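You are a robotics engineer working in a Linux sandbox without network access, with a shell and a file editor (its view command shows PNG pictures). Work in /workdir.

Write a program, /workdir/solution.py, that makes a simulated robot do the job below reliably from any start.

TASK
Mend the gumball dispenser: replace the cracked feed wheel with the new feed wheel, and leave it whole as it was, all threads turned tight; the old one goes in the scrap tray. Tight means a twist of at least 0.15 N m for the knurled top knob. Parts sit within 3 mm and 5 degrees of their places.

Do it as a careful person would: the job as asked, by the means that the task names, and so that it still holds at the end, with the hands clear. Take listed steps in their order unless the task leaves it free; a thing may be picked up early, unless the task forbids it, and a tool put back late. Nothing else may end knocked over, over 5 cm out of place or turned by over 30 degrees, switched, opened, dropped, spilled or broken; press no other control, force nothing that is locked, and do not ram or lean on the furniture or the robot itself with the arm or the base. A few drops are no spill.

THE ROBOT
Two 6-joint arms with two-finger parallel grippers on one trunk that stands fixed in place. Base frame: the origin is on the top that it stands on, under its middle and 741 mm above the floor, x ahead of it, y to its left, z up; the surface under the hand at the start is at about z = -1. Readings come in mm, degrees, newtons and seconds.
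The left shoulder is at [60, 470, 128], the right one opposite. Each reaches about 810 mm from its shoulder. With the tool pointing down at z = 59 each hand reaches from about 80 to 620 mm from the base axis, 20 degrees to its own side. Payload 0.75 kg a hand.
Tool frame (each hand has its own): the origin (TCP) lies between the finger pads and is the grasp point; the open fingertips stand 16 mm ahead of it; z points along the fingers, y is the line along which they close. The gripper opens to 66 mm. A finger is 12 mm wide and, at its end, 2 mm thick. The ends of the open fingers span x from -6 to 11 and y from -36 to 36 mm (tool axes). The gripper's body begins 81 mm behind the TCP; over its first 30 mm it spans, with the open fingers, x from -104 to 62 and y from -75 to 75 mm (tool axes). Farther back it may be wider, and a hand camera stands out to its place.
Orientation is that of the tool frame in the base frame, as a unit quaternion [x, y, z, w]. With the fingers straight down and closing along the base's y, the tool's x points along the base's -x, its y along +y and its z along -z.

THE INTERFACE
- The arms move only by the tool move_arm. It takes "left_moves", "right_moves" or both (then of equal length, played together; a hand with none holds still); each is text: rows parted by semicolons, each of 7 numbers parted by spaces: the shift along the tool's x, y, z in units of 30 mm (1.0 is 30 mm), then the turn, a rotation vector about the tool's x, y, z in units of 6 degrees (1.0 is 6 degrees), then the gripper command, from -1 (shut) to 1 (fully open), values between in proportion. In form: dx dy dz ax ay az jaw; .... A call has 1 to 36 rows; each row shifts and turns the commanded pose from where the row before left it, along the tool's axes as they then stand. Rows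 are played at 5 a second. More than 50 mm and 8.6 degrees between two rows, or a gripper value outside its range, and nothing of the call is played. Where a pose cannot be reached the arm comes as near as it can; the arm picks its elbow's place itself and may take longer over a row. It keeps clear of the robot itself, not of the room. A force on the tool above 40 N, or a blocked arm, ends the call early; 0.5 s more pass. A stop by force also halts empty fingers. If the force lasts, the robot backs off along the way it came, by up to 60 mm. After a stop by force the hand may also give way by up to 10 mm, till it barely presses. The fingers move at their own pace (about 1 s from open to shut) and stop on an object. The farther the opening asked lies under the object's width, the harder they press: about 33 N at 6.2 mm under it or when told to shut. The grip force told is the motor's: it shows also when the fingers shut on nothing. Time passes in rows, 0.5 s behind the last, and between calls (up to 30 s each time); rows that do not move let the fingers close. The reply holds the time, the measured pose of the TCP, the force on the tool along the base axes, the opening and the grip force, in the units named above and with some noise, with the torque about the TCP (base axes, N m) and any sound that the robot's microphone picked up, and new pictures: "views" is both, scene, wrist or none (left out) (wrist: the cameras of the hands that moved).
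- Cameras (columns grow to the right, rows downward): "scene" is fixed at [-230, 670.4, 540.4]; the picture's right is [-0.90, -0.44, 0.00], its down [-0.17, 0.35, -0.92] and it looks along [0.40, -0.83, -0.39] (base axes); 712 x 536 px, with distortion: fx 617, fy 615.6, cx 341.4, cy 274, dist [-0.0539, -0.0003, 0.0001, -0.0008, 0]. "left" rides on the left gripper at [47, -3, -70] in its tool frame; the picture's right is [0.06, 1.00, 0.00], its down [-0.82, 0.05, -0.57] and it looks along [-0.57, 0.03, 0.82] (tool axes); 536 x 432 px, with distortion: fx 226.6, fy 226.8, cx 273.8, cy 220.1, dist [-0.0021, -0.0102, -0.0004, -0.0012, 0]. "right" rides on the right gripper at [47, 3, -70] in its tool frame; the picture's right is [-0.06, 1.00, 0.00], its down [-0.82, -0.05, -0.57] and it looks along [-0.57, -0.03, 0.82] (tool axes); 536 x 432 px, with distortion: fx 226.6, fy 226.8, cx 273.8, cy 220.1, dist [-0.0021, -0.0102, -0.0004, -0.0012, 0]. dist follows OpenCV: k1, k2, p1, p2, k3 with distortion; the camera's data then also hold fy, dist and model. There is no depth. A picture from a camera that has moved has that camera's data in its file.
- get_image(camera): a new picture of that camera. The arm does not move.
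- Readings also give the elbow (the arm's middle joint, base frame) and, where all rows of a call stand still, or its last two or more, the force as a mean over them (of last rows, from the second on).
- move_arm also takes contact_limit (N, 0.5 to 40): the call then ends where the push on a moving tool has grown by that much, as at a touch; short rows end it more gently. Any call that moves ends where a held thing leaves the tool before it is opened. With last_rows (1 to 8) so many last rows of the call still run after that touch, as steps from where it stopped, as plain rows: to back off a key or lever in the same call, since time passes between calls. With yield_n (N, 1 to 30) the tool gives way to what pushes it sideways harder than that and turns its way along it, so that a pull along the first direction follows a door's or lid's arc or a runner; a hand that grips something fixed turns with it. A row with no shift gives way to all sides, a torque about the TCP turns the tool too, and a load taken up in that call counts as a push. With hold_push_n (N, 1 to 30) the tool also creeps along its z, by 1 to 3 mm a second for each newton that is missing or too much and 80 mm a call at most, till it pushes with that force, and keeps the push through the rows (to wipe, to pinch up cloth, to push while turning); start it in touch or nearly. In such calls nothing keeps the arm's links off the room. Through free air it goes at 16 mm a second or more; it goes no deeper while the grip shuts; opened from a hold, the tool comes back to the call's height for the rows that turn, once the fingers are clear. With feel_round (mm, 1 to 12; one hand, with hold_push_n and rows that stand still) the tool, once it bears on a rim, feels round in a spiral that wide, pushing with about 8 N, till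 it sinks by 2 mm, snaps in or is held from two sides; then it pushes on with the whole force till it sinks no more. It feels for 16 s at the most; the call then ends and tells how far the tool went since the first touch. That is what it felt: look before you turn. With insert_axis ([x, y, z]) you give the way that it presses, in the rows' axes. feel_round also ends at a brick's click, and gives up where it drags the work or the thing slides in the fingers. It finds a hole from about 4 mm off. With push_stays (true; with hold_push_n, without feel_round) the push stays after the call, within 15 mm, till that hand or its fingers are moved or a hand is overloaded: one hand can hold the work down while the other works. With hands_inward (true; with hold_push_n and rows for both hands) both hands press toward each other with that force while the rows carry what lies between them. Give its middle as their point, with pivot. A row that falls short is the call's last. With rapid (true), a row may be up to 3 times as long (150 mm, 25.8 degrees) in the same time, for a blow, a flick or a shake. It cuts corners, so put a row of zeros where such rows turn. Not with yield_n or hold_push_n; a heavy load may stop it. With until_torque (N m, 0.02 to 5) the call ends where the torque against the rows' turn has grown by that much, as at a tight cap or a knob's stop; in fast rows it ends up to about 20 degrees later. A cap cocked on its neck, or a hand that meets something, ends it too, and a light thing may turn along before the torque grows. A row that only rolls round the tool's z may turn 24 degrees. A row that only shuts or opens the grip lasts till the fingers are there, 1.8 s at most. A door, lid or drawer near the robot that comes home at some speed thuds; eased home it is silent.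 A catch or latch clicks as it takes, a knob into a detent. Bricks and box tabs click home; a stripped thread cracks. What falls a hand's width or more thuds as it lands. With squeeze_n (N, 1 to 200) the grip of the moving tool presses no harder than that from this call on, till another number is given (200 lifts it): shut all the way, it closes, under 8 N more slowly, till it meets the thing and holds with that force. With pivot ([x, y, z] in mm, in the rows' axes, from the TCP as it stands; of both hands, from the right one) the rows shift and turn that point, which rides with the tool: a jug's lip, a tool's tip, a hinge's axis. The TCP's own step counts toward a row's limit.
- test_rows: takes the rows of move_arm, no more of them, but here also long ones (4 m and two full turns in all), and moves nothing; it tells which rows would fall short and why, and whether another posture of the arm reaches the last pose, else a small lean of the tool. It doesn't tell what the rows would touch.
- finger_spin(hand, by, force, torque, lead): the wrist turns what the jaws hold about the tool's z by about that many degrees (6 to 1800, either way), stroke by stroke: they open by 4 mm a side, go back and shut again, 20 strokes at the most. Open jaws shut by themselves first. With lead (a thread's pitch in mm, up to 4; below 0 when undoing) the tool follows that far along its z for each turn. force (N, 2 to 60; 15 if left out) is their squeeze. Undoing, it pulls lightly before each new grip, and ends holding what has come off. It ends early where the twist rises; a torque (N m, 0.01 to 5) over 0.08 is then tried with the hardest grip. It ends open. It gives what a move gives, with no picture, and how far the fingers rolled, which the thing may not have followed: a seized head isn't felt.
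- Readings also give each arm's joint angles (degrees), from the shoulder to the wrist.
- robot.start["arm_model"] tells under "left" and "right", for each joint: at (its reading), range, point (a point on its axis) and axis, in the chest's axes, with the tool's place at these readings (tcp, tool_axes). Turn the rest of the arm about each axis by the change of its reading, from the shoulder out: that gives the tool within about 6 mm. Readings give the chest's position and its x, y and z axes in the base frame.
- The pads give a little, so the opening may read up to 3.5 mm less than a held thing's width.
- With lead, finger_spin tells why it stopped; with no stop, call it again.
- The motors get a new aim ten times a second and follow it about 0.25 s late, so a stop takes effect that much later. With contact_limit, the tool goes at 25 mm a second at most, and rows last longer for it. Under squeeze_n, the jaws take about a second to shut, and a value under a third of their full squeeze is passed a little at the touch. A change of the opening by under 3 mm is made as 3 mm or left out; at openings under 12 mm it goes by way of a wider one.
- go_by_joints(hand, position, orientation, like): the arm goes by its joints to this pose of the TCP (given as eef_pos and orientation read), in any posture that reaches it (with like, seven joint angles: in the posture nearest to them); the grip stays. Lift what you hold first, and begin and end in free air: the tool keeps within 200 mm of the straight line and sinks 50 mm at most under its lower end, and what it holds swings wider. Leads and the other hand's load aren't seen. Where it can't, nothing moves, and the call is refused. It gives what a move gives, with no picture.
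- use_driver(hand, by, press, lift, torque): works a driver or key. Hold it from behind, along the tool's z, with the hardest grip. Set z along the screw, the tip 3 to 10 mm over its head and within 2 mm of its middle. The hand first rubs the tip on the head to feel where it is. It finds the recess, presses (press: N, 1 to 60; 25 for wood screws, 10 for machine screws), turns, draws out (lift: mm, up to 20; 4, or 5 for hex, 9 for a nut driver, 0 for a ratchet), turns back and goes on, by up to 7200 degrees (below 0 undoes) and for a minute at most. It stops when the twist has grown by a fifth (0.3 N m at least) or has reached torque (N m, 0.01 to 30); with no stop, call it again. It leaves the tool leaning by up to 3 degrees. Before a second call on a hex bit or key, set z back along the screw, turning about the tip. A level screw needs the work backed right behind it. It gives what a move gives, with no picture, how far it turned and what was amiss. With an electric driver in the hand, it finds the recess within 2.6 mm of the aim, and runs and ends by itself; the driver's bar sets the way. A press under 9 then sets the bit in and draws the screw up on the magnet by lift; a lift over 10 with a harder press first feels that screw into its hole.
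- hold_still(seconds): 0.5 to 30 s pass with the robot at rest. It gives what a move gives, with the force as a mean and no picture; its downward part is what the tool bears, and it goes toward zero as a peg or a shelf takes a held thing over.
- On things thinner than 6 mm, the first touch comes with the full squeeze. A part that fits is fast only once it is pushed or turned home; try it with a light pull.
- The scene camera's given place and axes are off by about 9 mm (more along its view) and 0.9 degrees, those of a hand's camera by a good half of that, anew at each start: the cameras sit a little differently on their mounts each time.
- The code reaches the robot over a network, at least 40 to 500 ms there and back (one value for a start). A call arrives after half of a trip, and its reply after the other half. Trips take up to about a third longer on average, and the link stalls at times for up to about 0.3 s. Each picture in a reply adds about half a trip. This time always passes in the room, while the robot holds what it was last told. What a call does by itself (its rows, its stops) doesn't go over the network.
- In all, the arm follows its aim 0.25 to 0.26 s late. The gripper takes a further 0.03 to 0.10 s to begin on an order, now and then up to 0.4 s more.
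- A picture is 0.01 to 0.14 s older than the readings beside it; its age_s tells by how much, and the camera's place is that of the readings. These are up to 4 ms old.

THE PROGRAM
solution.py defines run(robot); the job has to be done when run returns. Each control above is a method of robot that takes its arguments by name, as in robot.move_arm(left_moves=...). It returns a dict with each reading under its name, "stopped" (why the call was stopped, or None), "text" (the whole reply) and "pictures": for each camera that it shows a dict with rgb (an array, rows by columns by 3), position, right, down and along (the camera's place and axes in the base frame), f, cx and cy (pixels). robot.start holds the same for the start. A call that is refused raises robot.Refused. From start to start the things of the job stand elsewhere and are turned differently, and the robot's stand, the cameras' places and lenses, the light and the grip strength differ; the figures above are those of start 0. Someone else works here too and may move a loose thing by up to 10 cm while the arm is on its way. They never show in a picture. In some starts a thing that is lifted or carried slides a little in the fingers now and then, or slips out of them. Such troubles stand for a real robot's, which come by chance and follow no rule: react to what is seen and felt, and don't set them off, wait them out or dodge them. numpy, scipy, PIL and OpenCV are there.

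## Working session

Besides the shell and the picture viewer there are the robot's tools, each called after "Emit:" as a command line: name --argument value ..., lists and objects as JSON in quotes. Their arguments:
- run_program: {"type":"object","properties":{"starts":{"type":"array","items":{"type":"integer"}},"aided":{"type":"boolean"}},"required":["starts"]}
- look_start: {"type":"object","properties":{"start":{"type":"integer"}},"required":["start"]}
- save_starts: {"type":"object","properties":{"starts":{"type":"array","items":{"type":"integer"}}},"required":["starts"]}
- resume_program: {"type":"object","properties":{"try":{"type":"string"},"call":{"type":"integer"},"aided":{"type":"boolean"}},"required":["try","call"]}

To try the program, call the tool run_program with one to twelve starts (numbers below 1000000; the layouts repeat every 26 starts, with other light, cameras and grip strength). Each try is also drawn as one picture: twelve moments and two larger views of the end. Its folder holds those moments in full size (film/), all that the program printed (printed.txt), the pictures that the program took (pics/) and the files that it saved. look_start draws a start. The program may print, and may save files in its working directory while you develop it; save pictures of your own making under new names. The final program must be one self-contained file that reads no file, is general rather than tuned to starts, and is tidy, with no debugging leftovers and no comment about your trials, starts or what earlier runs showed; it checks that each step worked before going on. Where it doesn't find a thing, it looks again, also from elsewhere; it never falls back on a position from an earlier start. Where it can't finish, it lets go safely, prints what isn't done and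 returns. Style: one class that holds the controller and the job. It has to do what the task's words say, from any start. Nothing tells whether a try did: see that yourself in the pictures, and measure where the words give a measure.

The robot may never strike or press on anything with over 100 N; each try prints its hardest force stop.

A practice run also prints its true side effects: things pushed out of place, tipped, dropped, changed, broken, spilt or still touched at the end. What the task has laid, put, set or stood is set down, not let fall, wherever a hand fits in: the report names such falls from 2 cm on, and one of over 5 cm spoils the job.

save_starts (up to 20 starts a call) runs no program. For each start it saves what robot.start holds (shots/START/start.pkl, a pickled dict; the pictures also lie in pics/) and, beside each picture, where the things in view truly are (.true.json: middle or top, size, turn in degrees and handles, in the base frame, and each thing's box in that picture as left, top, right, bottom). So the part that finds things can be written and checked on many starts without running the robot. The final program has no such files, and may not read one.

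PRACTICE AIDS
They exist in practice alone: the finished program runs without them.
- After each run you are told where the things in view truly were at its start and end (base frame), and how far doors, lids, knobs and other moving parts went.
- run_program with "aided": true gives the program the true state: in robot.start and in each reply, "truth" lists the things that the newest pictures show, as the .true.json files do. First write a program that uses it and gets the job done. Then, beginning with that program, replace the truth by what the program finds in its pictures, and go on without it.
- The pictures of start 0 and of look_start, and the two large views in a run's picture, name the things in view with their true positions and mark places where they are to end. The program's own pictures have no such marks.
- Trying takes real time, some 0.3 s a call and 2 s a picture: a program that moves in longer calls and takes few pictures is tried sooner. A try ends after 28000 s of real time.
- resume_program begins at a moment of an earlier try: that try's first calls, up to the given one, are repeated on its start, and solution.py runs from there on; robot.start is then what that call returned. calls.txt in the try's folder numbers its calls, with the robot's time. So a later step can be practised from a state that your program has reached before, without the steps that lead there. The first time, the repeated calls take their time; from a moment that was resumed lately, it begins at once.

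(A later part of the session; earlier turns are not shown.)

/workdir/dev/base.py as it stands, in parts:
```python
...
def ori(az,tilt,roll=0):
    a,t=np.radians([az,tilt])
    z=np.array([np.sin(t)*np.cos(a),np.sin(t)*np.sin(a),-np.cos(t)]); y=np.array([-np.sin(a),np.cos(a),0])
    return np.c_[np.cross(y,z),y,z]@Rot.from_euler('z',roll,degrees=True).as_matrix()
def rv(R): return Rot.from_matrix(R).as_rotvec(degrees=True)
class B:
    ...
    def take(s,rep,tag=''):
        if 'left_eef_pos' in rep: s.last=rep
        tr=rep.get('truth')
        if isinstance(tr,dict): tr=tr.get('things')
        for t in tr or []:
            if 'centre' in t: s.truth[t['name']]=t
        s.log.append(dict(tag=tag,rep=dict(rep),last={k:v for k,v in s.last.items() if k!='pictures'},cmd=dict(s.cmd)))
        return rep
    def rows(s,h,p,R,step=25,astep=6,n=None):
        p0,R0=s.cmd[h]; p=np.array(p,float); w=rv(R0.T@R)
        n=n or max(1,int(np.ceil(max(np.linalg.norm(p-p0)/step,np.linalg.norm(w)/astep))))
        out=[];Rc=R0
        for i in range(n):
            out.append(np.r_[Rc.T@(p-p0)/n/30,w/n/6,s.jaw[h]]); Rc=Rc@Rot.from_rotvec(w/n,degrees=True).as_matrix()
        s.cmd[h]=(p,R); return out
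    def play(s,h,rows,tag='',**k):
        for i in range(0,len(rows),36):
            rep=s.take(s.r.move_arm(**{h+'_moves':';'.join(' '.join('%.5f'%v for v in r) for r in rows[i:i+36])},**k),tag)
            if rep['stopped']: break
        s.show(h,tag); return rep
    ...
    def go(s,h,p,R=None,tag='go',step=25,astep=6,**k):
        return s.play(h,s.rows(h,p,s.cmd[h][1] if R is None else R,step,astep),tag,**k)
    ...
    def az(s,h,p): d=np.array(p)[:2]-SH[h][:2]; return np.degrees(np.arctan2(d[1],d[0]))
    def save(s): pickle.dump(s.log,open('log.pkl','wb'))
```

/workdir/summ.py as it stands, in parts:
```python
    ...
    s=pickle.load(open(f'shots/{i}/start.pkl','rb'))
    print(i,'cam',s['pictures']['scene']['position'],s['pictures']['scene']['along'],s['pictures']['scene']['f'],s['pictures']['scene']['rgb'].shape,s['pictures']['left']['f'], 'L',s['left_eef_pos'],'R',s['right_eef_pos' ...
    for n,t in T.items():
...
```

View /tmp/a.png

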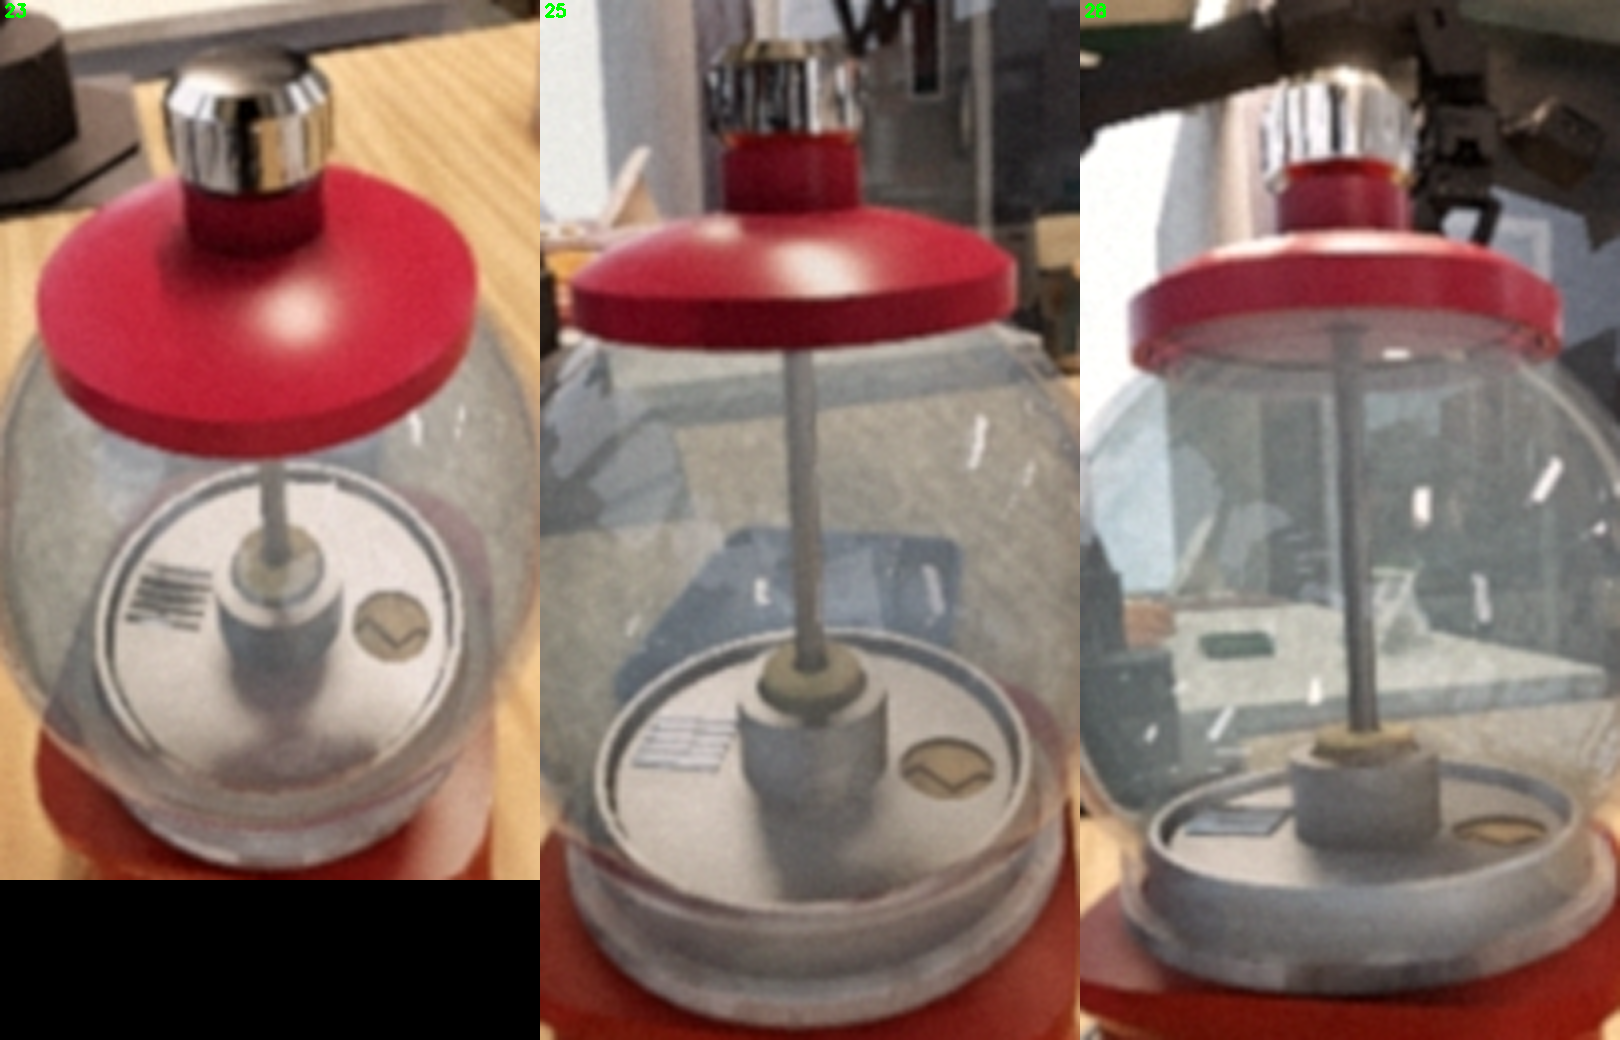

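View /tmp/m.png

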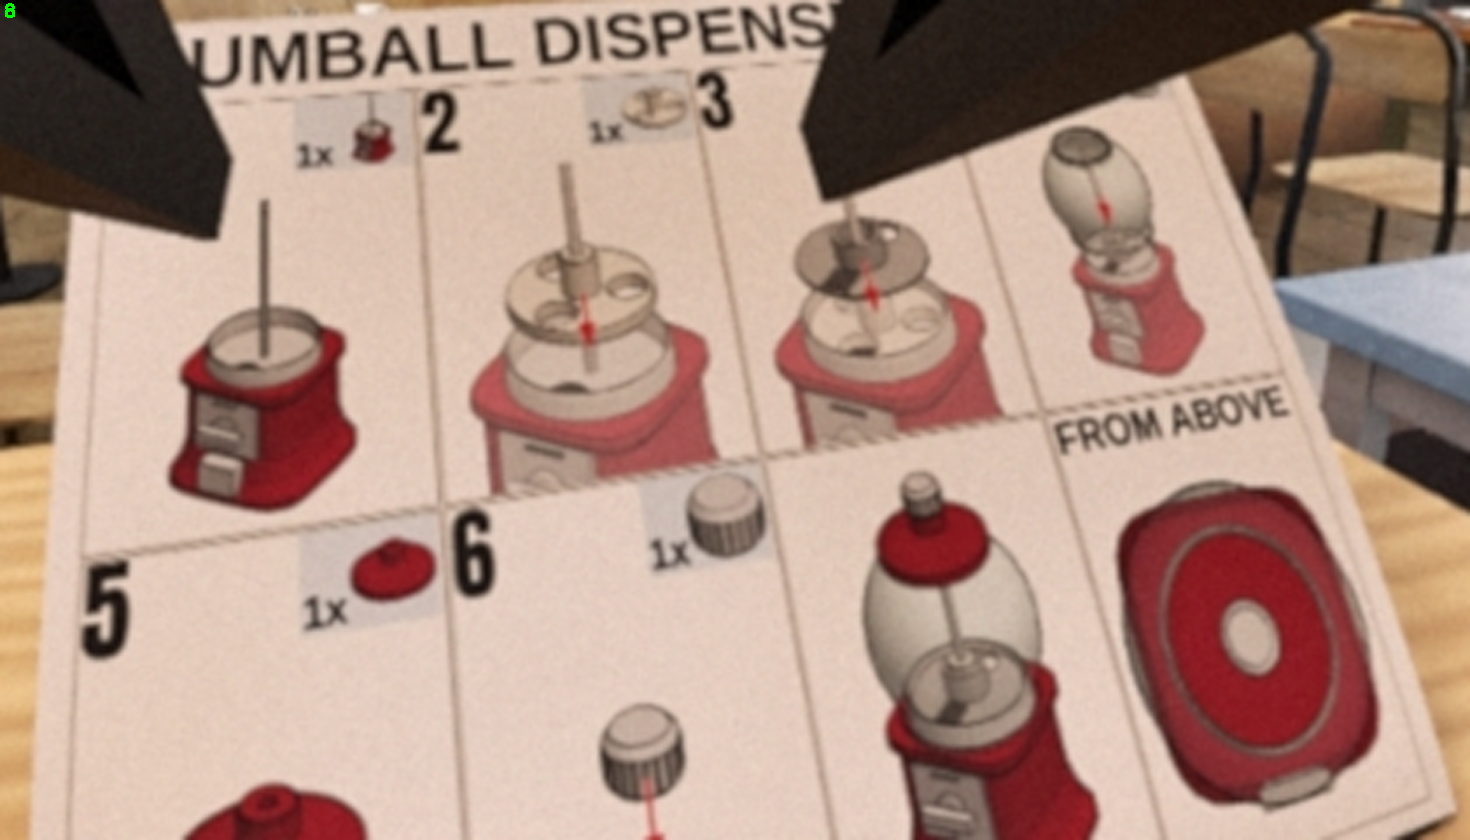

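```bash
cd /workdir && cat >> dev/base.py <<'E'
def rz(a): c,s=np.cos(a),np.sin(a); return np.array([[c,-s,0],[s,c,0],[0,0,1.]])
def ry(a): c,s=np.cos(a),np.sin(a); return np.array([[c,0,s],[0,1.,0],[-s,0,c]])
L1=np.hypot(300,59.55);A1=np.arctan2(59.55,300);L2=300.;L3=199.75
SH={'left':np.array([60.,470,128.1]),'right':np.array([60.,-470,128.1])}
def fk(h,q):
    q=np.radians(q); A=rz(q[0]); F=A@ry(q[1]+q[2]); R=F@rz(q[3])@ry(q[4])@rz(q[5])
    return SH[h]+L1*(A@ry(q[1]+A1))[:,2]+L2*F[:,2]+L3*R[:,2],R
def ik(h,p,R):
    w=p-L3*R[:,2]-SH[h]; d=np.linalg.norm(w); q0=np.arctan2(w[1],w[0]); e=np.arctan2(np.hypot(w[0],w[1]),w[2])
    a=np.arccos(np.clip((L1**2+d*d-L2**2)/(2*L1*d),-1,1)); b=np.arccos(np.clip((L2**2+d*d-L1**2)/(2*L2*d),-1,1))
    q1=e-a-A1; M=(rz(q0)@ry(e+b)).T@R
    return np.degrees([q0,q1,e+b-q1,np.arctan2(M[1,2],M[0,2]),np.arccos(M[2,2]),np.arctan2(M[2,1],-M[2,0])])
def joints(rep,h):
    q=np.delete(np.array(rep[h+'_joint angles']),2)
    return q*([-1,1,1,-1,1,-1] if h=='left' else 1)
def txt(rows): return ';'.join(' '.join('%.5f'%v for v in r) for r in rows)
def both(b,T,tag='',n=None,**k):
    n=n or max(max(1,int(np.ceil(max(np.linalg.norm(T[h][0]-b.cmd[h][0])/25,np.linalg.norm(rv(T[h][1]@b.cmd[h][1].T))/6)))) for h in T)
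    return b.take(b.r.move_arm(**{h+'_moves':txt(b.rows(h,*T[h],n=n)) for h in T},**k),tag)
E
cat > dev/e2.py <<'E'
def run(robot):
    b=B(robot)
    try:
        for (p,t) in (([150,200,290],10),([120,130,280],45)):
            T={}
            for h,sg in (('left',1),('right',-1)):
                P=np.array([p[0]+(120 if sg>0 else 0),p[1]*sg,p[2]],float); T[h]=(P,ori(b.az(h,P),t))
            both(b,T)
            Q={h:ik(h,*T[h]) for h in T}
            for d in np.r_[np.arange(0,2,.2),np.arange(2,-2,-.2),np.arange(-2,1.1,.2)]:
                both(b,{h:fk(h,Q[h]+d*np.array([1,1,-1,1,1,1])) for h in T},'tri',n=1)
            for i in range(4): b.take(robot.hold_still(seconds=3),'tri')
    finally: b.save()
E
cat dev/base.py dev/e2.py > solution.py
```

```text
(no output)
```

Emit:
run_program --starts '[0,4,7]' --aided true

```text
start 0: the program ran to its end; ended at 105 s after 102 calls; force stops 0; side effects: none; picture: runs/004_start0/film.png
truly, at the start (base frame, mm): red machine base middle [160.0, -12.0, 113.0], turned -114.0 degrees; new feed wheel middle [148.0, -211.0, 14.0], turned 23.0 degrees; brush plate middle [162.0, -13.0, 104.0], turned -114.0 degrees; gumball globe middle [162.0, -13.0, 141.0], turned -114.0 degrees; globe lid middle [162.0, -13.0, 204.0], turned -114.0 degrees; knurled top knob middle [162.0, -13.0, 227.0], turned -114.0 degrees; cracked feed wheel middle [162.0, -13.0, 102.0], turned -114.0 degrees; scrap tray top [202.0, 183.0, 3.0], turned -27.0 degrees; scrap tray middle [202.0, 183.0, 13.0], turned -117.0 degrees; gumball refill jar middle [481.0, 355.0, 64.0], turned -85.0 degrees; leaflet middle [464.0, -333.0, 131.0], turned -85.0 degrees
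truly, at the end (base frame, mm): red machine base middle [160.0, -12.0, 113.0], turned -114.0 degrees; new feed wheel middle [148.0, -211.0, 14.0], turned 23.0 degrees; brush plate middle [162.0, -13.0, 104.0], turned -114.0 degrees; gumball globe middle [162.0, -13.0, 141.0], turned -114.0 degrees; globe lid middle [162.0, -13.0, 204.0], turned -114.0 degrees; knurled top knob middle [162.0, -13.0, 227.0], turned -114.0 degrees; cracked feed wheel middle [162.0, -13.0, 102.0], turned -114.0 degrees; scrap tray top [202.0, 183.0, 3.0], turned -27.0 degrees; scrap tray middle [202.0, 183.0, 13.0], turned -117.0 degrees; gumball refill jar middle [481.0, 355.0, 64.0], turned -85.0 degrees; leaflet middle [464.0, -333.0, 131.0], turned -85.0 degrees

start 4: the program ran to its end; ended at 122 s after 102 calls; force stops 0; side effects: none; picture: runs/004_start4/film.png
truly, at the start (base frame, mm): red machine base middle [214.0, -30.0, 111.0], turned -42.0 degrees; new feed wheel middle [66.0, -308.0, 12.0], turned 103.0 degrees; brush plate middle [216.0, -28.0, 102.0], turned -42.0 degrees; gumball globe middle [216.0, -28.0, 139.0], turned -42.0 degrees; globe lid middle [216.0, -28.0, 202.0], turned -42.0 degrees; knurled top knob middle [216.0, -28.0, 226.0], turned -42.0 degrees; cracked feed wheel middle [216.0, -28.0, 100.0], turned -42.0 degrees; scrap tray top [171.0, 157.0, 1.0], turned 9.0 degrees; scrap tray middle [171.0, 157.0, 11.0], turned -81.0 degrees; gumball refill jar middle [433.0, 356.0, 62.0], turned -84.0 degrees; leaflet middle [465.0, -380.0, 130.0], turned -91.0 degrees
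truly, at the end (base frame, mm): red machine base middle [214.0, -30.0, 111.0], turned -42.0 degrees; new feed wheel middle [66.0, -308.0, 12.0], turned 103.0 degrees; brush plate middle [216.0, -28.0, 102.0], turned -42.0 degrees; gumball globe middle [216.0, -28.0, 139.0], turned -42.0 degrees; globe lid middle [216.0, -28.0, 202.0], turned -42.0 degrees; knurled top knob middle [216.0, -28.0, 226.0], turned -42.0 degrees; cracked feed wheel middle [216.0, -28.0, 100.0], turned -42.0 degrees; scrap tray top [171.0, 157.0, 1.0], turned 9.0 degrees; scrap tray middle [171.0, 157.0, 11.0], turned -81.0 degrees; gumball refill jar middle [433.0, 356.0, 62.0], turned -84.0 degrees

start 7: the program ran to its end; ended at 106 s after 102 calls; force stops 0; side effects: none; picture: runs/004_start7/film.png
truly, at the start (base frame, mm): red machine base middle [206.0, 12.0, 112.0], turned -98.0 degrees; new feed wheel middle [18.0, -196.0, 13.0], turned -18.0 degrees; brush plate middle [209.0, 12.0, 103.0], turned -98.0 degrees; gumball globe middle [209.0, 12.0, 140.0], turned -98.0 degrees; globe lid middle [209.0, 12.0, 203.0], turned -98.0 degrees; knurled top knob middle [209.0, 12.0, 227.0], turned -98.0 degrees; cracked feed wheel middle [209.0, 12.0, 101.0], turned -98.0 degrees; scrap tray top [217.0, 298.0, 2.0], turned 34.0 degrees; leaflet middle [395.0, -405.0, 130.0], turned -79.0 degrees; scrap tray middle [217.0, 298.0, 12.0], turned -56.0 degrees; gumball refill jar middle [525.0, 340.0, 63.0], turned -94.0 degrees
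truly, at the end (base frame, mm): red machine base middle [206.0, 12.0, 112.0], turned -98.0 degrees; new feed wheel middle [18.0, -196.0, 13.0], turned -18.0 degrees; brush plate middle [209.0, 12.0, 103.0], turned -98.0 degrees; gumball globe middle [209.0, 12.0, 140.0], turned -98.0 degrees; globe lid middle [209.0, 12.0, 203.0], turned -98.0 degrees; knurled top knob middle [209.0, 12.0, 227.0], turned -98.0 degrees; cracked feed wheel middle [209.0, 12.0, 101.0], turned -98.0 degrees; scrap tray top [217.0, 298.0, 2.0], turned 34.0 degrees; scrap tray middle [217.0, 298.0, 12.0], turned -56.0 degrees; gumball refill jar middle [525.0, 340.0, 63.0], turned -94.0 degrees; leaflet middle [395.0, -405.0, 130.0], turned -79.0 degrees
```

```bash
cd /workdir && python3 -c "import matplotlib" ; cat > dev/a2.py <<'E'
exec(open('dev/base.py').read())
img=np.full((4*250,6*250,3),255,np.uint8)
col={0:(0,0,220),4:(0,150,0),7:(220,0,0)}
for st in (0,4,7):
    L=[e for e in pickle.load(open(f'runs/004_start{st}/log.pkl','rb')) if e['tag']=='tri']
    for hi,h in enumerate(SH):
        for k in range(2):
            E=L[k*50:k*50+50]
            c=np.array([ik(h,*e['cmd'][h]) for e in E]); m=np.array([joints(e['rep'],h) for e in E])
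            m2=np.array([ik(h,np.array(e['rep'][h+'_eef_pos']),Rot.from_quat(e['rep'][h+'_orientation']).as_matrix()) for e in E])
            if st==0: print(h,k,c[0],(m-m2).mean(0),(m-m2).std(0), np.mean([fk(h,q)[0]-e['rep'][h+'_eef_pos'] for q,e in zip(m,E)],0),np.std([fk(h,q)[0]-e['rep'][h+'_eef_pos'] for q,e in zip(m,E)],0))
            for j in range(6):
                o=np.array([j*250+125,(hi*2+k)*250+125])
                cv2.line(img,tuple(o+[-110,110]),tuple(o+[110,-110]),(180,180,180)); cv2.rectangle(img,tuple(o-55),tuple(o+55),(220,220,220))
                pts=(np.c_[c[:,j]-c[0,j],-(m[:,j]-c[0,j])]*55+o).astype(np.int32)
                cv2.polylines(img,[pts],False,col[st],1,cv2.LINE_AA)
cv2.imwrite('/tmp/m.png',img)
E
python3 dev/a2.py
```

```text
left 0 [-52.13  -8.96  88.79   0.    90.18   0.  ] [ 0.    0.01 -0.02  0.01  0.06  0.05] [0.04 0.04 0.05 0.05 0.06 0.06] [-0.04  0.11  0.06] [0.21 0.22 0.26]
left 1 [-62.1  -21.86 113.29   0.    43.58  -0.  ] [ 0.    0.02 -0.03 -0.01  0.08  0.06] [0.05 0.04 0.05 0.11 0.08 0.12] [-0.03  0.06 -0.06] [0.19 0.13 0.33]
right 0 [ 71.57 -19.65  98.88   0.    90.77   0.  ] [ 0.02 -0.01 -0.02 -0.02  0.04 -0.03] [0.06 0.03 0.04 0.06 0.05 0.07] [-0.08 -0.1   0.16] [0.21 0.13 0.21]
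right 1 [ 79.99 -29.52 118.99  -0.    45.52  -0.  ] [ 0.02  0.02 -0.04 -0.01  0.07 -0.02] [0.07 0.04 0.04 0.13 0.06 0.16] [-0.07 -0.01  0.03] [0.22 0.18 0.3 ]Traceback (most recent call last):
  File "<string>", line 1, in <module>
    import matplotlib
ModuleNotFoundError: No module named 'matplotlib'
```

View /tmp/m.png

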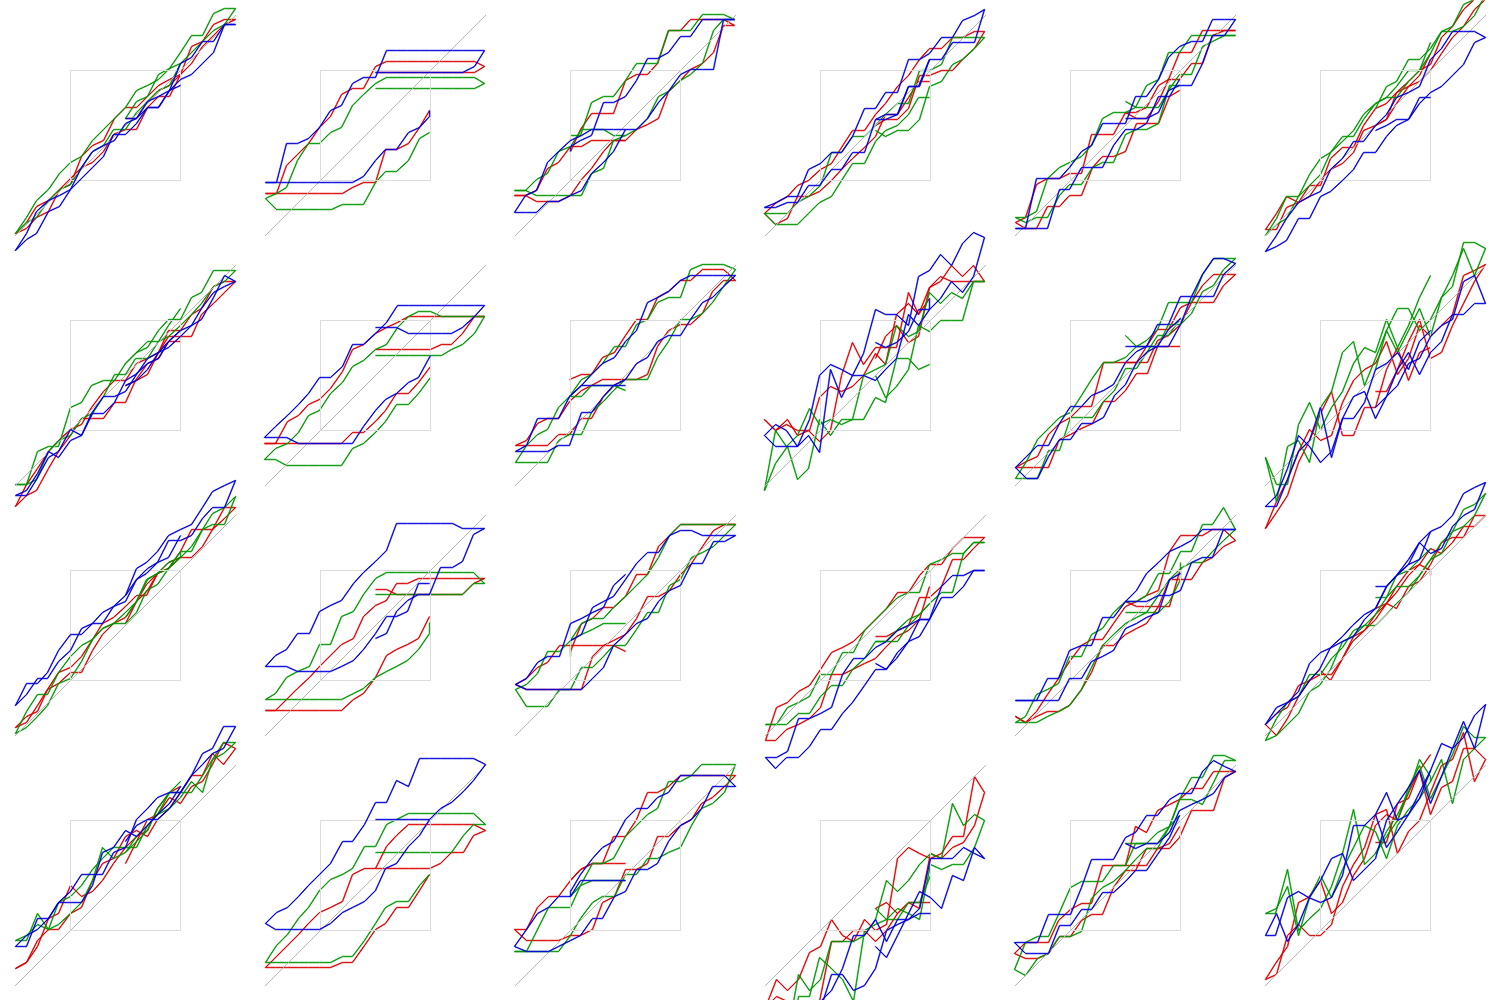

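```bash
cd /workdir && cat > dev/e3.py <<'E'
def run(robot):
    b=B(robot)
    try:
        D=np.array(b.truth['globe lid']['centre']); D[2]-=205
        home={h:(np.array([250,330*sg,330.]),ori(-30*sg,0)) for h,sg in (('left',1),('right',-1))}
        both(b,home)
        for h,sg in (('right',-1),('left',1)):
            a=b.az(h,D); u=np.array([np.cos(np.radians(a)),np.sin(np.radians(a)),0]); v=np.array([-u[1],u[0],0])*sg
            for (back,side,z,daz,tilt,roll) in [(200,0,330,0,0,0),(100,0,330,0,0,0),(30,0,290,0,0,0),(30,0,290,0,0,40),(30,0,290,0,0,-40),(60,0,270,0,20,0),(60,0,270,0,40,0),(60,0,280,0,40,0),(60,0,270,0,40,0),(60,10,270,0,40,0),(60,0,270,0,40,0),(60,-10,270,0,40,0),(60,0,270,0,40,0),
                   (80,60,250,-30,30,0),(80,-40,250,25,30,0),(120,0,200,0,30,0),(130,0,120,0,30,0),(130,0,120,0,45,0),(130,80,120,-30,30,0),(180,60,100,0,0,0),(180,60,100,0,10,30),(180,0,100,0,30,0),(250,0,200,0,0,0),(150,130,250,0,-15,0)]:
                P=D-u*back+v*side+[0,0,z]
                b.play(h,b.rows(h,P,ori(a+daz*sg,tilt,roll))+[np.r_[np.zeros(6),1]]*2,'cal',views='wrist')
            b.go(h,*home[h])
    finally: b.save()
E
cat dev/base.py dev/e3.py > solution.py
```

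```text
(no output)
```

Emit:
run_program --starts '[0,6]' --aided true

```text
start 0: the program ran to its end; ended at 104 s after 51 calls; force stops 0; side effects: none; picture: runs/005_start0/film.png
truly, at the start (base frame, mm): red machine base middle [160.0, -12.0, 113.0], turned -114.0 degrees; new feed wheel middle [148.0, -211.0, 14.0], turned 23.0 degrees; brush plate middle [162.0, -13.0, 104.0], turned -114.0 degrees; gumball globe middle [162.0, -13.0, 141.0], turned -114.0 degrees; globe lid middle [162.0, -13.0, 204.0], turned -114.0 degrees; knurled top knob middle [162.0, -13.0, 227.0], turned -114.0 degrees; cracked feed wheel middle [162.0, -13.0, 102.0], turned -114.0 degrees; scrap tray top [202.0, 183.0, 3.0], turned -27.0 degrees; scrap tray middle [202.0, 183.0, 13.0], turned -117.0 degrees; gumball refill jar middle [481.0, 355.0, 64.0], turned -85.0 degrees; leaflet middle [464.0, -333.0, 131.0], turned -85.0 degrees
truly, at the end (base frame, mm): red machine base middle [160.0, -12.0, 113.0], turned -114.0 degrees; new feed wheel middle [148.0, -211.0, 14.0], turned 23.0 degrees; brush plate middle [162.0, -13.0, 104.0], turned -114.0 degrees; gumball globe middle [162.0, -13.0, 141.0], turned -114.0 degrees; globe lid middle [162.0, -13.0, 204.0], turned -114.0 degrees; knurled top knob middle [162.0, -13.0, 227.0], turned -114.0 degrees; cracked feed wheel middle [162.0, -13.0, 102.0], turned -114.0 degrees; scrap tray top [202.0, 183.0, 3.0], turned -27.0 degrees; leaflet middle [464.0, -333.0, 131.0], turned -85.0 degrees; gumball refill jar middle [481.0, 355.0, 64.0], turned -85.0 degrees; scrap tray middle [202.0, 183.0, 13.0], turned -117.0 degrees
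 F [0.8, -4.6, 4.5] w 65.9 0.0 
cal        t=66.2 l p [155.1  16.  289.4] err [-0.7  -0.35  0.4 ] [ 0.18 -0.55 -0.35] F [-2.1, 11.5, -7.8] w 65.9 0.2 
cal        t=68.8 l p [148.4  42.8 260.5] err [-1.2  -2.91 -8.5 ] [ 1.45 -0.3   0.03] F [1.0, -9.8, 5.5] w 65.9 0.1 
cal        t=70.6 l p [148.9  42.5 261.3] err [-0.7  -3.21 -7.7 ] [ 1.31 -0.36  0.01] F [2.2, -8.3, 3.4] w 65.9 0.1 
cal        t=71.8 l p [148.6  44.2 266.3] err [ -1.    -1.51 -12.7 ] [ 1.67 -0.32  0.01] F [-0.3, -1.0, -5.1] w 65.9 0.0 
cal        t=73.0 l p [148.9  43.3 261.1] err [-0.7  -2.41 -7.9 ] [ 1.34 -0.39 -0.07] F [0.9, -9.3, 4.1] w 65.9 0.0 
cal        t=74.2 l p [159.1  45.5 261.3] err [-0.29 -2.27 -7.7 ] [ 1.27 -0.47 -0.05] F [0.9, -6.7, 2.3] w 65.9 0.2 
cal        t=75.4 l p [150.8  43.7 261.3] err [ 1.2  -2.01 -7.7 ] [ 1.27 -0.47 -0.05] F [1.3, -6.3, 1.7] w 65.9 0.0 
cal        t=76.6 l p [141.3  41.6 261.3] err [ 1.48 -2.04 -7.7 ] [ 1.2  -0.55 -0.02] F [1.6, -6.0, 1.8] w 65.9 0.1 
cal        t=77.8 l p [148.8  43.2 261.3] err [-0.8  -2.51 -7.7 ] [ 1.27 -0.47 -0.05] F [-0.3, -7.7, 2.3] w 65.9 0.1 
cal        t=80.0 l p [202.6  79.7 248.5] err [-1.58  2.03 -0.5 ] [-0.13 -0.54  0.28] F [-4.9, 5.5, -4.1] w 65.9 0.0 
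cal        t=83.0 l p [105.9  59.1 248.6] err [-0.43  2.09 -0.4 ] [-0.02 -0.86 -0.19] F [0.6, 6.9, -3.8] w 65.9 0.1 
cal        t=85.0 l p [137.2 102.  192.7] err [-0.01 -2.41 -6.3 ] [ 1.   -0.53 -0.16] F [1.9, -8.2, 2.6] w 65.9 0.1 
cal        t=86.8 l p [136.3 113.4 124.2] err [ 1.16 -0.79  5.2 ] [-0.76 -0.79 -0.14] F [-0.4, -0.2, 3.8] w 65.9 0.1 
cal        t=88.4 l p [136.  113.7 114.7] err [ 0.86 -0.49 -4.3 ] [ 1.13 -0.31 -0.24] F [0.9, -7.2, -0.7] w 65.9 0.0 
cal        t=90.6 l p [212.5 132.1 120.1] err [-0.91  1.38  1.1 ] [-0.12 -0.47 -0.07] F [-4.8, 5.2, -1.4] w 65.9 0.1 
cal        t=93.2 l p [184.1 177.1 100.1] err [0.59 1.59 1.1 ] [-0.76 -0.57 -0.23] F [-1.9, 6.4, -1.9] w 65.9 0.1 
cal        t=95.4 l p [184.2 174.2  95.4] err [ 0.69 -1.31 -3.6 ] [ 0.8  -0.22 -0.17] F [2.1, -7.3, 0.2] w 65.9 0.0 
cal        t=97.6 l p [126.4 161.6  96.5] err [ 1.59 -1.52 -2.5 ] [ 0.56 -0.49 -0.18] F [2.3, -7.4, -0.2] w 65.9 0.0 
cal        t=99.6 l p [109.  232.9 194.8] err [-1.34  1.29 -4.2 ] [ 0.23 -0.63  0.09] F [0.4, 2.2, -4.4] w 65.9 0.1 
cal        t=102.0 l p [256.2 162.8 249.6] err [-2.    2.18  0.6 ] [-0.68 -0.25  0.  ] F [-4.8, 7.4, -5.9] w 65.9 0.1 
go         t=104.4 l p [254.1 327.6 327.7] err [ 4.1 -2.4 -2.3] [-0.19  0.17 -0.49] F [4.9, -2.5, 5.1] w 65.9 0.1

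start 6: the program ran to its end; ended at 103 s after 51 calls; force stops 0; side effects: none; picture: runs/005_start6/film.png
truly, at the start (base frame, mm): red machine base middle [246.0, -17.0, 109.0], turned -97.0 degrees; new feed wheel middle [177.0, -231.0, 10.0], turned -24.0 degrees; brush plate middle [249.0, -18.0, 100.0], turned -97.0 degrees; gumball globe middle [249.0, -18.0, 137.0], turned -97.0 degrees; globe lid middle [249.0, -18.0, 200.0], turned -97.0 degrees; knurled top knob middle [249.0, -18.0, 224.0], turned -97.0 degrees; cracked feed wheel middle [249.0, -18.0, 98.0], turned -97.0 degrees; scrap tray top [196.0, 234.0, -1.0], turned 28.0 degrees; leaflet middle [417.0, -330.0, 127.0], turned -72.0 degrees; scrap tray middle [196.0, 234.0, 9.0], turned -62.0 degrees
truly, at the end (base frame, mm): red machine base middle [246.0, -17.0, 109.0], turned -97.0 degrees; new feed wheel middle [177.0, -231.0, 10.0], turned -24.0 degrees; brush plate middle [249.0, -18.0, 100.0], turned -97.0 degrees; gumball globe middle [249.0, -18.0, 137.0], turned -97.0 degrees; globe lid middle [249.0, -18.0, 200.0], turned -97.0 degrees; knurled top knob middle [249.0, -18.0, 224.0], turned -97.0 degrees; cracked feed wheel middle [249.0, -18.0, 98.0], turned -97.0 degrees; scrap tray top [196.0, 234.0, -1.0], turned 28.0 degrees; leaflet middle [417.0, -330.0, 127.0], turned -72.0 degrees; scrap tray middle [196.0, 234.0, 9.0], turned -62.0 degrees; gumball refill jar middle [481.0, 413.0, 60.0], turned -86.0 degrees
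.02  3.5 ] [0.41 0.01 0.28] F [1.1, -1.4, 2.3] w 66.1 0.3 
cal        t=65.0 l p [235.   16.1 276.8] err [-3.17  6.12 -8.2 ] [ 1.39  0.35 -0.36] F [2.4, -6.5, 2.7] w 66.1 0.1 
cal        t=67.6 l p [222.7  45.5 261.6] err [-4.63  7.55 -3.4 ] [ 1.09  0.12 -0.05] F [3.8, -9.7, 3.7] w 66.1 0.0 
cal        t=69.4 l p [223.2  46.2 263.3] err [-4.13  8.25 -1.7 ] [1.06 0.21 0.07] F [4.1, -8.8, 4.2] w 66.1 0.1 
cal        t=70.6 l p [223.2  46.9 267.9] err [-4.13  8.95 -7.1 ] [1.38 0.43 0.  ] F [-0.4, -0.8, -4.4] w 66.1 0.1 
cal        t=71.8 l p [224.1  45.8 264.6] err [-3.23  7.85 -0.4 ] [0.94 0.29 0.12] F [2.5, -7.6, 3.7] w 66.1 0.0 
cal        t=73.0 l p [233.1  49.4 264.1] err [-3.56  7.84 -0.9 ] [0.94 0.29 0.12] F [2.4, -8.2, 4.2] w 66.1 0.1 
cal        t=74.2 l p [226.4  46.8 264.4] err [-0.93  8.85 -0.6 ] [0.88 0.21 0.15] F [3.3, -7.7, 4.0] w 66.1 0.0 
cal        t=75.5 l p [216.7  43.9 263.7] err [-1.31  9.56 -1.3 ] [0.88 0.21 0.15] F [3.6, -8.3, 3.6] w 66.1 0.1 
cal        t=76.7 l p [223.2  46.3 263.5] err [-4.13  8.35 -1.5 ] [0.94 0.29 0.12] F [1.4, -4.1, 0.7] w 66.1 0.1 
cal        t=78.9 l p [268.7  92.  251.8] err [-7.36 13.73  6.8 ] [-0.28 -0.19 -0.1 ] F [-5.1, 6.0, -4.8] w 66.1 0.1 
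cal        t=81.9 l p [178.9  56.3 251.9] err [-3.91 14.15  6.9 ] [-0.4  -0.46  0.12] F [-0.8, 3.3, -1.3] w 66.1 0.1 
cal        t=83.9 l p [204.  103.2 197.2] err [-1.66  9.3   2.2 ] [ 0.6  -0.07 -0.12] F [3.6, -7.5, 1.6] w 66.1 0.1 
cal        t=85.7 l p [199.5 113.4 125.9] err [-2.55 10.17 10.9 ] [-0.77 -0.54  0.03] F [1.0, -0.6, 4.8] w 66.1 0.0 
cal        t=87.3 l p [199.2 113.9 116.3] err [-2.85 10.67  1.3 ] [0.79 0.03 0.05] F [3.4, -7.0, -0.4] w 66.1 0.0 
cal        t=89.6 l p [268.6 144.1 120.8] err [-8.05 11.98  5.8 ] [-0.5  -0.05  0.04] F [-5.8, 4.4, -1.9] w 66.1 0.0 
cal        t=92.2 l p [235.1 185.3 101.2] err [-4.84 13.78  6.2 ] [-0.67 -0.37  0.02] F [-3.0, 6.8, -2.9] w 66.1 0.2 
cal        t=94.4 l p [235.  181.2  95.6] err [-4.94  9.68  0.6 ] [ 0.69  0.29 -0.05] F [4.0, -7.7, 0.6] w 66.1 0.1 
cal        t=96.6 l p [181.  159.2  96.8] err [-2.99  9.35  1.8 ] [ 0.33 -0.02 -0.06] F [3.5, -6.6, 0.1] w 66.1 0.0 
cal        t=98.6 l p [153.6 227.8 198. ] err [-5.11 12.67  3.  ] [-0.13 -0.6   0.18] F [-0.1, 4.2, -4.4] w 66.1 0.0 
cal        t=101.0 l p [310.4 182.  250.9] err [-5.65 13.17  5.9 ] [-0.69 -0.03 -0.03] F [-6.1, 8.1, -6.7] w 66.1 0.1 
go         t=103.3 l p [247.7 340.  332.9] err [-2.3 10.   2.9] [-0.53 -0.21 -0.49] F [3.5, -3.6, 3.7] w 66.1 0.0
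```

```bash
cd /workdir && grep -v "^cal\|^go" runs/005_start6/printed.txt | head; python3 - <<'E'
import pickle
L=pickle.load(open('runs/005_start6/log.pkl','rb'))
for i,e in enumerate(L):
    t=[l for l in e['rep']['text'].split('\n') if not l.startswith(('time','left_','right_','chest'))]
    if any('allow' not in x for x in t): print(i,t,e['rep']['stopped'],[k for k in e['rep'] if not k.startswith(('time','left_','right_','chest'))])
E
cat > dev/ba.py <<'E'
exec(open('/workdir/dev/base.py').read())
import sys, scipy.sparse as sp, scipy.sparse.linalg as spl
def K(p): return np.array([[p['f'],0,p['cx']],[0,p.get('fy',p['f']),p['cy']],[0,0,1]])
def camR(p):
    u,_,v=np.linalg.svd(np.c_[p['right'],p['down'],p['along']]); return u@v
def load(run,tag='cal'):
    V=[]
    for e in pickle.load(open(f'/workdir/runs/{run}/log.pkl','rb')):
        if e['tag']==tag:
            for h,p in e['rep']['pictures'].items(): V.append(dict(h=h,pic=p,rep=e['last']))
    return V
def tracks(V):
    sift=cv2.SIFT_create(3000,contrastThreshold=0.02)
    masks={}
    for h in SH:
        g=np.array([v['pic']['rgb'].max(2) for v in V if v['h']==h])
        if len(g): masks[h]=cv2.erode((np.percentile(g,80,axis=0)>95).astype(np.uint8),np.ones((13,13)))
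    for v in V:
        g=cv2.cvtColor(v['pic']['rgb'],cv2.COLOR_RGB2GRAY)
        k,d=sift.detectAndCompute(g,masks[v['h']]); v['uv']=np.array([x.pt for x in k])-0.25; v['d']=np.sqrt(d/d.sum(1,keepdims=True))
        v['x']=cv2.undistortPoints(v['uv'][:,None],K(v['pic']),v['pic']['dist'])[:,0]
    bf=cv2.BFMatcher(); par={}
    def find(a):
        while par.setdefault(a,a)!=a: a=par[a]
        return a
    for i in range(len(V)):
        for j in range(i):
            m=[a for a,b in bf.knnMatch(V[i]['d'],V[j]['d'],2) if a.distance<.72*b.distance]
            if len(m)<15: continue
            a=V[i]['x'][[x.queryIdx for x in m]]; b=V[j]['x'][[x.trainIdx for x in m]]
            E,inl=cv2.findEssentialMat(a,b,np.eye(3),cv2.RANSAC,.999,1/226)
            if inl is None or inl.sum()<14: continue
            for x,o in zip(m,inl[:,0]):
                if o: par[find((i,x.queryIdx))]=find((j,x.trainIdx))
    T={}
    for a in list(par): T.setdefault(find(a),[]).append(a)
    return [t for t in T.values() if len(t)>=3 and len({a[0] for a in t})==len(t)]
def skew(v):
    S=np.zeros(v.shape[:-1]+(3,3)); S[...,0,1]=-v[...,2];S[...,0,2]=v[...,1];S[...,1,2]=-v[...,0]; return S-np.swapaxes(S,-1,-2)
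def ba(V,T):
    ci=np.array([a[0] for t in T for a in t]); pi=np.array([k for k,t in enumerate(T) for a in t]); x=np.array([V[a[0]]['x'][a[1]] for t in T for a in t])
    C0=np.array([v['pic']['position'] for v in V]); R0=np.array([camR(v['pic']) for v in V]); C=C0.copy(); R=R0.copy(); n=len(V); m=len(T)
    A=np.array([C0[t[0][0]] for t in T]); RA=np.array([R0[t[0][0]] for t in T]); P=np.array([np.r_[V[t[0][0]]['x'][t[0][1]],1.] for t in T])
    for it,sc in enumerate([50]*6+[20]*4+[8]*5+[3]*5+[1]*8+[.5]*10):
        w=np.einsum('nij,nj->ni',RA[pi],np.c_[P[pi,:2],np.ones(len(pi))])+P[pi,2:]*(A[pi]-C[ci])/1000
        Rt=np.swapaxes(R[ci],1,2); y=np.einsum('nij,nj->ni',Rt,w); y[:,2]=np.maximum(y[:,2],.05); r=(y[:,:2]/y[:,2:]-x)*226
        D=np.zeros((len(r),2,3)); D[:,0,0]=D[:,1,1]=1/y[:,2]; D[:,:,2]=-y[:,:2]/y[:,2:]**2; D=226*D@Rt
        Jc=np.concatenate([-D*P[pi,2,None,None]/1000,D@skew(w)],2); Jp=D@np.concatenate([RA[pi][:,:,:2],((A[pi]-C[ci])/1000)[:,:,None]],2)
        wt=np.sqrt(1/(1+(r**2).sum(1)/sc**2))/0.3
        rows=np.arange(2*len(r)).reshape(-1,2,1); cols=np.concatenate([ci[:,None]*6+np.arange(6),6*n+pi[:,None]*3+np.arange(3)],1)[:,None,:]
        Jv=np.concatenate([Jc,Jp],2)*wt[:,None,None]
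        J=sp.csr_matrix((Jv.ravel(),(np.broadcast_to(rows,Jv.shape).ravel(),np.broadcast_to(cols,Jv.shape).ravel())))
        pw=np.r_[np.tile([1/8**2]*3+[1/.07**2]*3,n)*(1e6 if it<3 else 1),np.full(3*m,1e-1)]
        e0=np.r_[np.c_[C-C0,Rot.from_matrix(R@np.swapaxes(R0,1,2)).as_rotvec()].ravel(),np.zeros(3*m)]
        d=spl.spsolve((J.T@J+sp.diags(pw)).tocsc(),-(J.T@(r*wt[:,None]).ravel()+pw*e0))
        dc=d[:6*n].reshape(n,6); C+=dc[:,:3]; R=Rot.from_rotvec(dc[:,3:]).as_matrix()@R; P+=d[6*n:].reshape(m,3)
    e=np.linalg.norm(r,axis=1); print('tracks',m,'obs',len(e),'median',np.median(e),'inl',(e<1).mean())
    X=A+np.einsum('nij,nj->ni',RA,np.c_[P[:,:2],np.ones(m)])*1000/P[:,2:]
    return dict(C=C,R=R,X=X,ci=ci,pi=pi,x=x,e=e,C0=C0,R0=R0,P=P,A=A,RA=RA)
if __name__=='__main__':
    V=load(sys.argv[1]); T=tracks(V); S=ba(V,T)
    for v in V: v.pop('d')
    pickle.dump((V,S),open(f'/tmp/ba_{sys.argv[1]}.pkl','wb'))
    for i,v in enumerate(V): print(i,v['h'][0],joints(v['rep'],v['h']).round(0),S['C'][i]-S['C0'][i],rv(S['R0'][i].T@S['R'][i]),(S['e'][S['ci']==i]<1).sum())
E
time python3 dev/ba.py 005_start0
```

```text
29 ['left hand out of reach, approached as far as the arm can: row 4 (row 4: joint 5 at its end (1 is at the shoulder); short by 12.0 mm and 0.0 degrees)', "left joints allow a turn about the tool's z of: [170.0, -170.0]"] None ['stopped', 'text', 'left hand out of reach, approached as far as the arm can', "left joints allow a turn about the tool's z of", 'truth', 'pictures']
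tracks 2470 obs 11306 median 0.22803843080881392 inl 0.8727224482575624
0 r [ 78. -16.  87.  -0. 108.   0.] [-1.49  0.52 20.58] [ 4.78 -4.86  7.6 ] 161
1 r [ 78.   5.  64.  -0. 111.   0.] [12.83 -0.89 14.79] [ 4.81 -5.01  7.57] 140
2 r [ 78.  18.  53.  -0. 109.   0.] [22.   -5.18 10.1 ] [ 4.79 -4.89  7.59] 101
3 r [ 78.  18.  53.  -0. 109.  40.] [27.33 -3.51  9.83] [ 3.8  -7.44  5.77] 98
4 r [ 78.  19.  52.  -0. 109. -40.] [19.09 -9.09  8.01] [ 3.45 -2.37  9.35] 41
5 r [78. -2. 88.  0. 76.  0.] [16.15 -4.86 11.97] [ 4.51 -6.74  5.69] 156
6 r [ 78. -14. 107.  -1.  48.   1.] [13.95 -3.98 13.33] [ 4.4  -8.07  3.15] 526
7 r [ 78. -14. 106.  -1.  50.   1.] [13.98 -3.84 13.15] [ 4.37 -8.07  3.21] 489
8 r [ 78. -14. 107.  -1.  49.   1.] [13.74 -4.13 13.26] [ 4.37 -8.07  3.16] 530
9 r [ 76. -14. 107.   1.  48.  -2.] [13.37 -5.37 12.77] [ 4.37 -7.97  3.23] 430
10 r [ 78. -14. 107.  -0.  48.   0.] [13.73 -4.01 13.22] [ 4.34 -8.07  3.17] 514
11 r [ 80. -14. 107.  -2.  48.   3.] [13.96 -2.59 13.67] [ 4.32 -8.16  3.11] 388
12 r [ 78. -14. 107.  -1.  48.   1.] [13.68 -4.   13.48] [ 4.37 -8.06  3.16] 526
13 r [ 57.  -8. 100.  24.  69. -55.] [  3.75 -16.46  11.96] [ 3.28 -5.23  6.73] 36
14 r [ 93. -10. 103. -22.  65.  46.] [16.98  4.86 15.67] [ 3.41 -9.4   2.4 ] 69
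15 r [ 78. -20. 121.  -1.  49.   1.] [ 4.26 -5.11 15.37] [ 4.42 -7.25  4.54] 89
16 r [ 77. -17. 134.  -0.  32.  -0.] [-0.63 -7.04 14.66] [ 4.34 -7.    4.5 ] 27
17 r [ 78. -20. 145.   0.  11.  -0.] [-3.46 -6.33 14.78] [ 4.07 -7.47  3.21] 17
18 r [ 50.  -9. 127.  34.  50. -77.] [ 17.   -13.84   1.  ] [ 1.54 -2.81  8.98] 7
19 r [ 66.  -7. 123.   0.  63. -12.] [ -5.2  -18.01  14.85] [ 4.72 -3.46  7.6 ] 9
20 r [ 64. -12. 130.   3.  53.  15.] [ -0.89 -16.64  15.18] [ 4.36 -5.96  5.79] 11
21 r [ 78. -24. 145.  -1.  29.   1.] [-8.53 -6.35 16.81] [ 4.27 -6.89  4.72] 21
22 r [ 78. -28. 122.  -0.  85.   0.] [-11.04  -4.05  22.05] [ 4.71 -4.34  7.49] 43
23 r [ 58.   6.  80.  -5. 108. -20.] [  2.53 -22.93  13.82] [ 5.08 -2.05  8.69] 76
24 l [-79. -10.  82.   0. 108.  -1.] [-9.52 13.48  7.43] [-1.11 -3.37  1.76] 148
25 l [-78.  11.  56.   0. 113.  -0.] [-10.6    5.26  12.94] [-1.06 -3.37  1.8 ] 166
26 l [-78.  26.  42.   0. 113.  -0.] [-12.27  -1.99  13.26] [-1.13 -3.4   1.77] 162
27 l [-78.  27.  39.   1. 114.  40.] [-1.95 -8.82 14.55] [-1.76 -2.55  2.55] 58
28 l [-78.  27.  39.   1. 114. -40.] [-22.57  -2.94  14.88] [ 0.4  -3.89  1.42] 94
29 l [-79.   3.  83.   1.  76.  -0.] [-13.46  -0.11   3.13] [-1.17 -3.31  0.81] 203
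30 l [-79.  -9. 102.   1.  48.  -1.] [-13.65  -1.65  -3.77] [-1.2  -2.93 -0.01] 647
31 l [-79.  -9. 101.   1.  50.  -1.] [-13.54  -0.9   -3.28] [-1.21 -2.97  0.02] 547
32 l [-79.  -9. 102.   1.  48.  -1.] [-13.53  -1.63  -3.42] [-1.19 -2.95 -0.01] 656
33 l [-77.  -9. 102.  -0.  48.   2.] [-12.73  -1.59  -3.82] [-1.22 -2.97 -0.03] 465
34 l [-78.  -9. 102.   1.  48.  -0.] [-13.35  -1.56  -3.7 ] [-1.23 -2.95 -0.02] 588
35 l [-80.  -9. 102.   3.  48.  -3.] [-14.12  -1.21  -3.48] [-1.2  -2.92 -0.01] 449
36 l [-79.  -9. 102.   1.  48.  -1.] [-13.35  -1.42  -3.5 ] [-1.2  -2.94 -0.02] 642
37 l [-60.  -3.  95. -23.  68.  53.] [ 0.75 -5.99 -4.3 ] [-2.19 -3.21  1.26] 68
38 l [-93.  -5.  98.  21.  65. -44.] [-22.38   2.22  -1.06] [-0.38 -3.09 -0.13] 76
39 l [-79. -14. 117.   1.  48.  -1.] [-13.33   0.91  -8.53] [-1.21 -3.08  0.33] 118
40 l [-78. -12. 130.   1.  32.  -1.] [-14.81  -1.4  -15.54] [-1.27 -2.85  0.4 ] 45
41 l [-78. -15. 140.   2.  10.  -1.] [-14.69  -3.56 -20.61] [-1.23 -2.49  0.09] 48
42 l [-53.  -4. 122. -33.  49.  74.] [-10.26 -13.76 -43.16] [-7.64 -0.93 -0.39] 10
43 l [-67.  -3. 118.   0.  63.  11.] [ -9.18  -2.73 -12.26] [-1.32 -3.05  1.51] 26
44 l [-66.  -7. 125.  -2.  53.  43.] [-1.91 -8.84 -9.72] [-0.71 -2.81  1.17] 14
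45 l [-78. -18. 140.   1.  28.  -0.] [-14.48   1.54 -19.99] [-1.27 -2.67  0.63] 34
46 l [-79. -22. 118.   1.  84.  -1.] [-9.68 12.67 -3.99] [-1.17 -3.5   1.4 ] 50
47 l [-60.  10.  74.   5. 109.  19.] [-1.39  2.32  5.71] [-1.45 -3.36  2.3 ] 48
real	0m50.784s
user	0m56.304s
sys	0m2.312s
```

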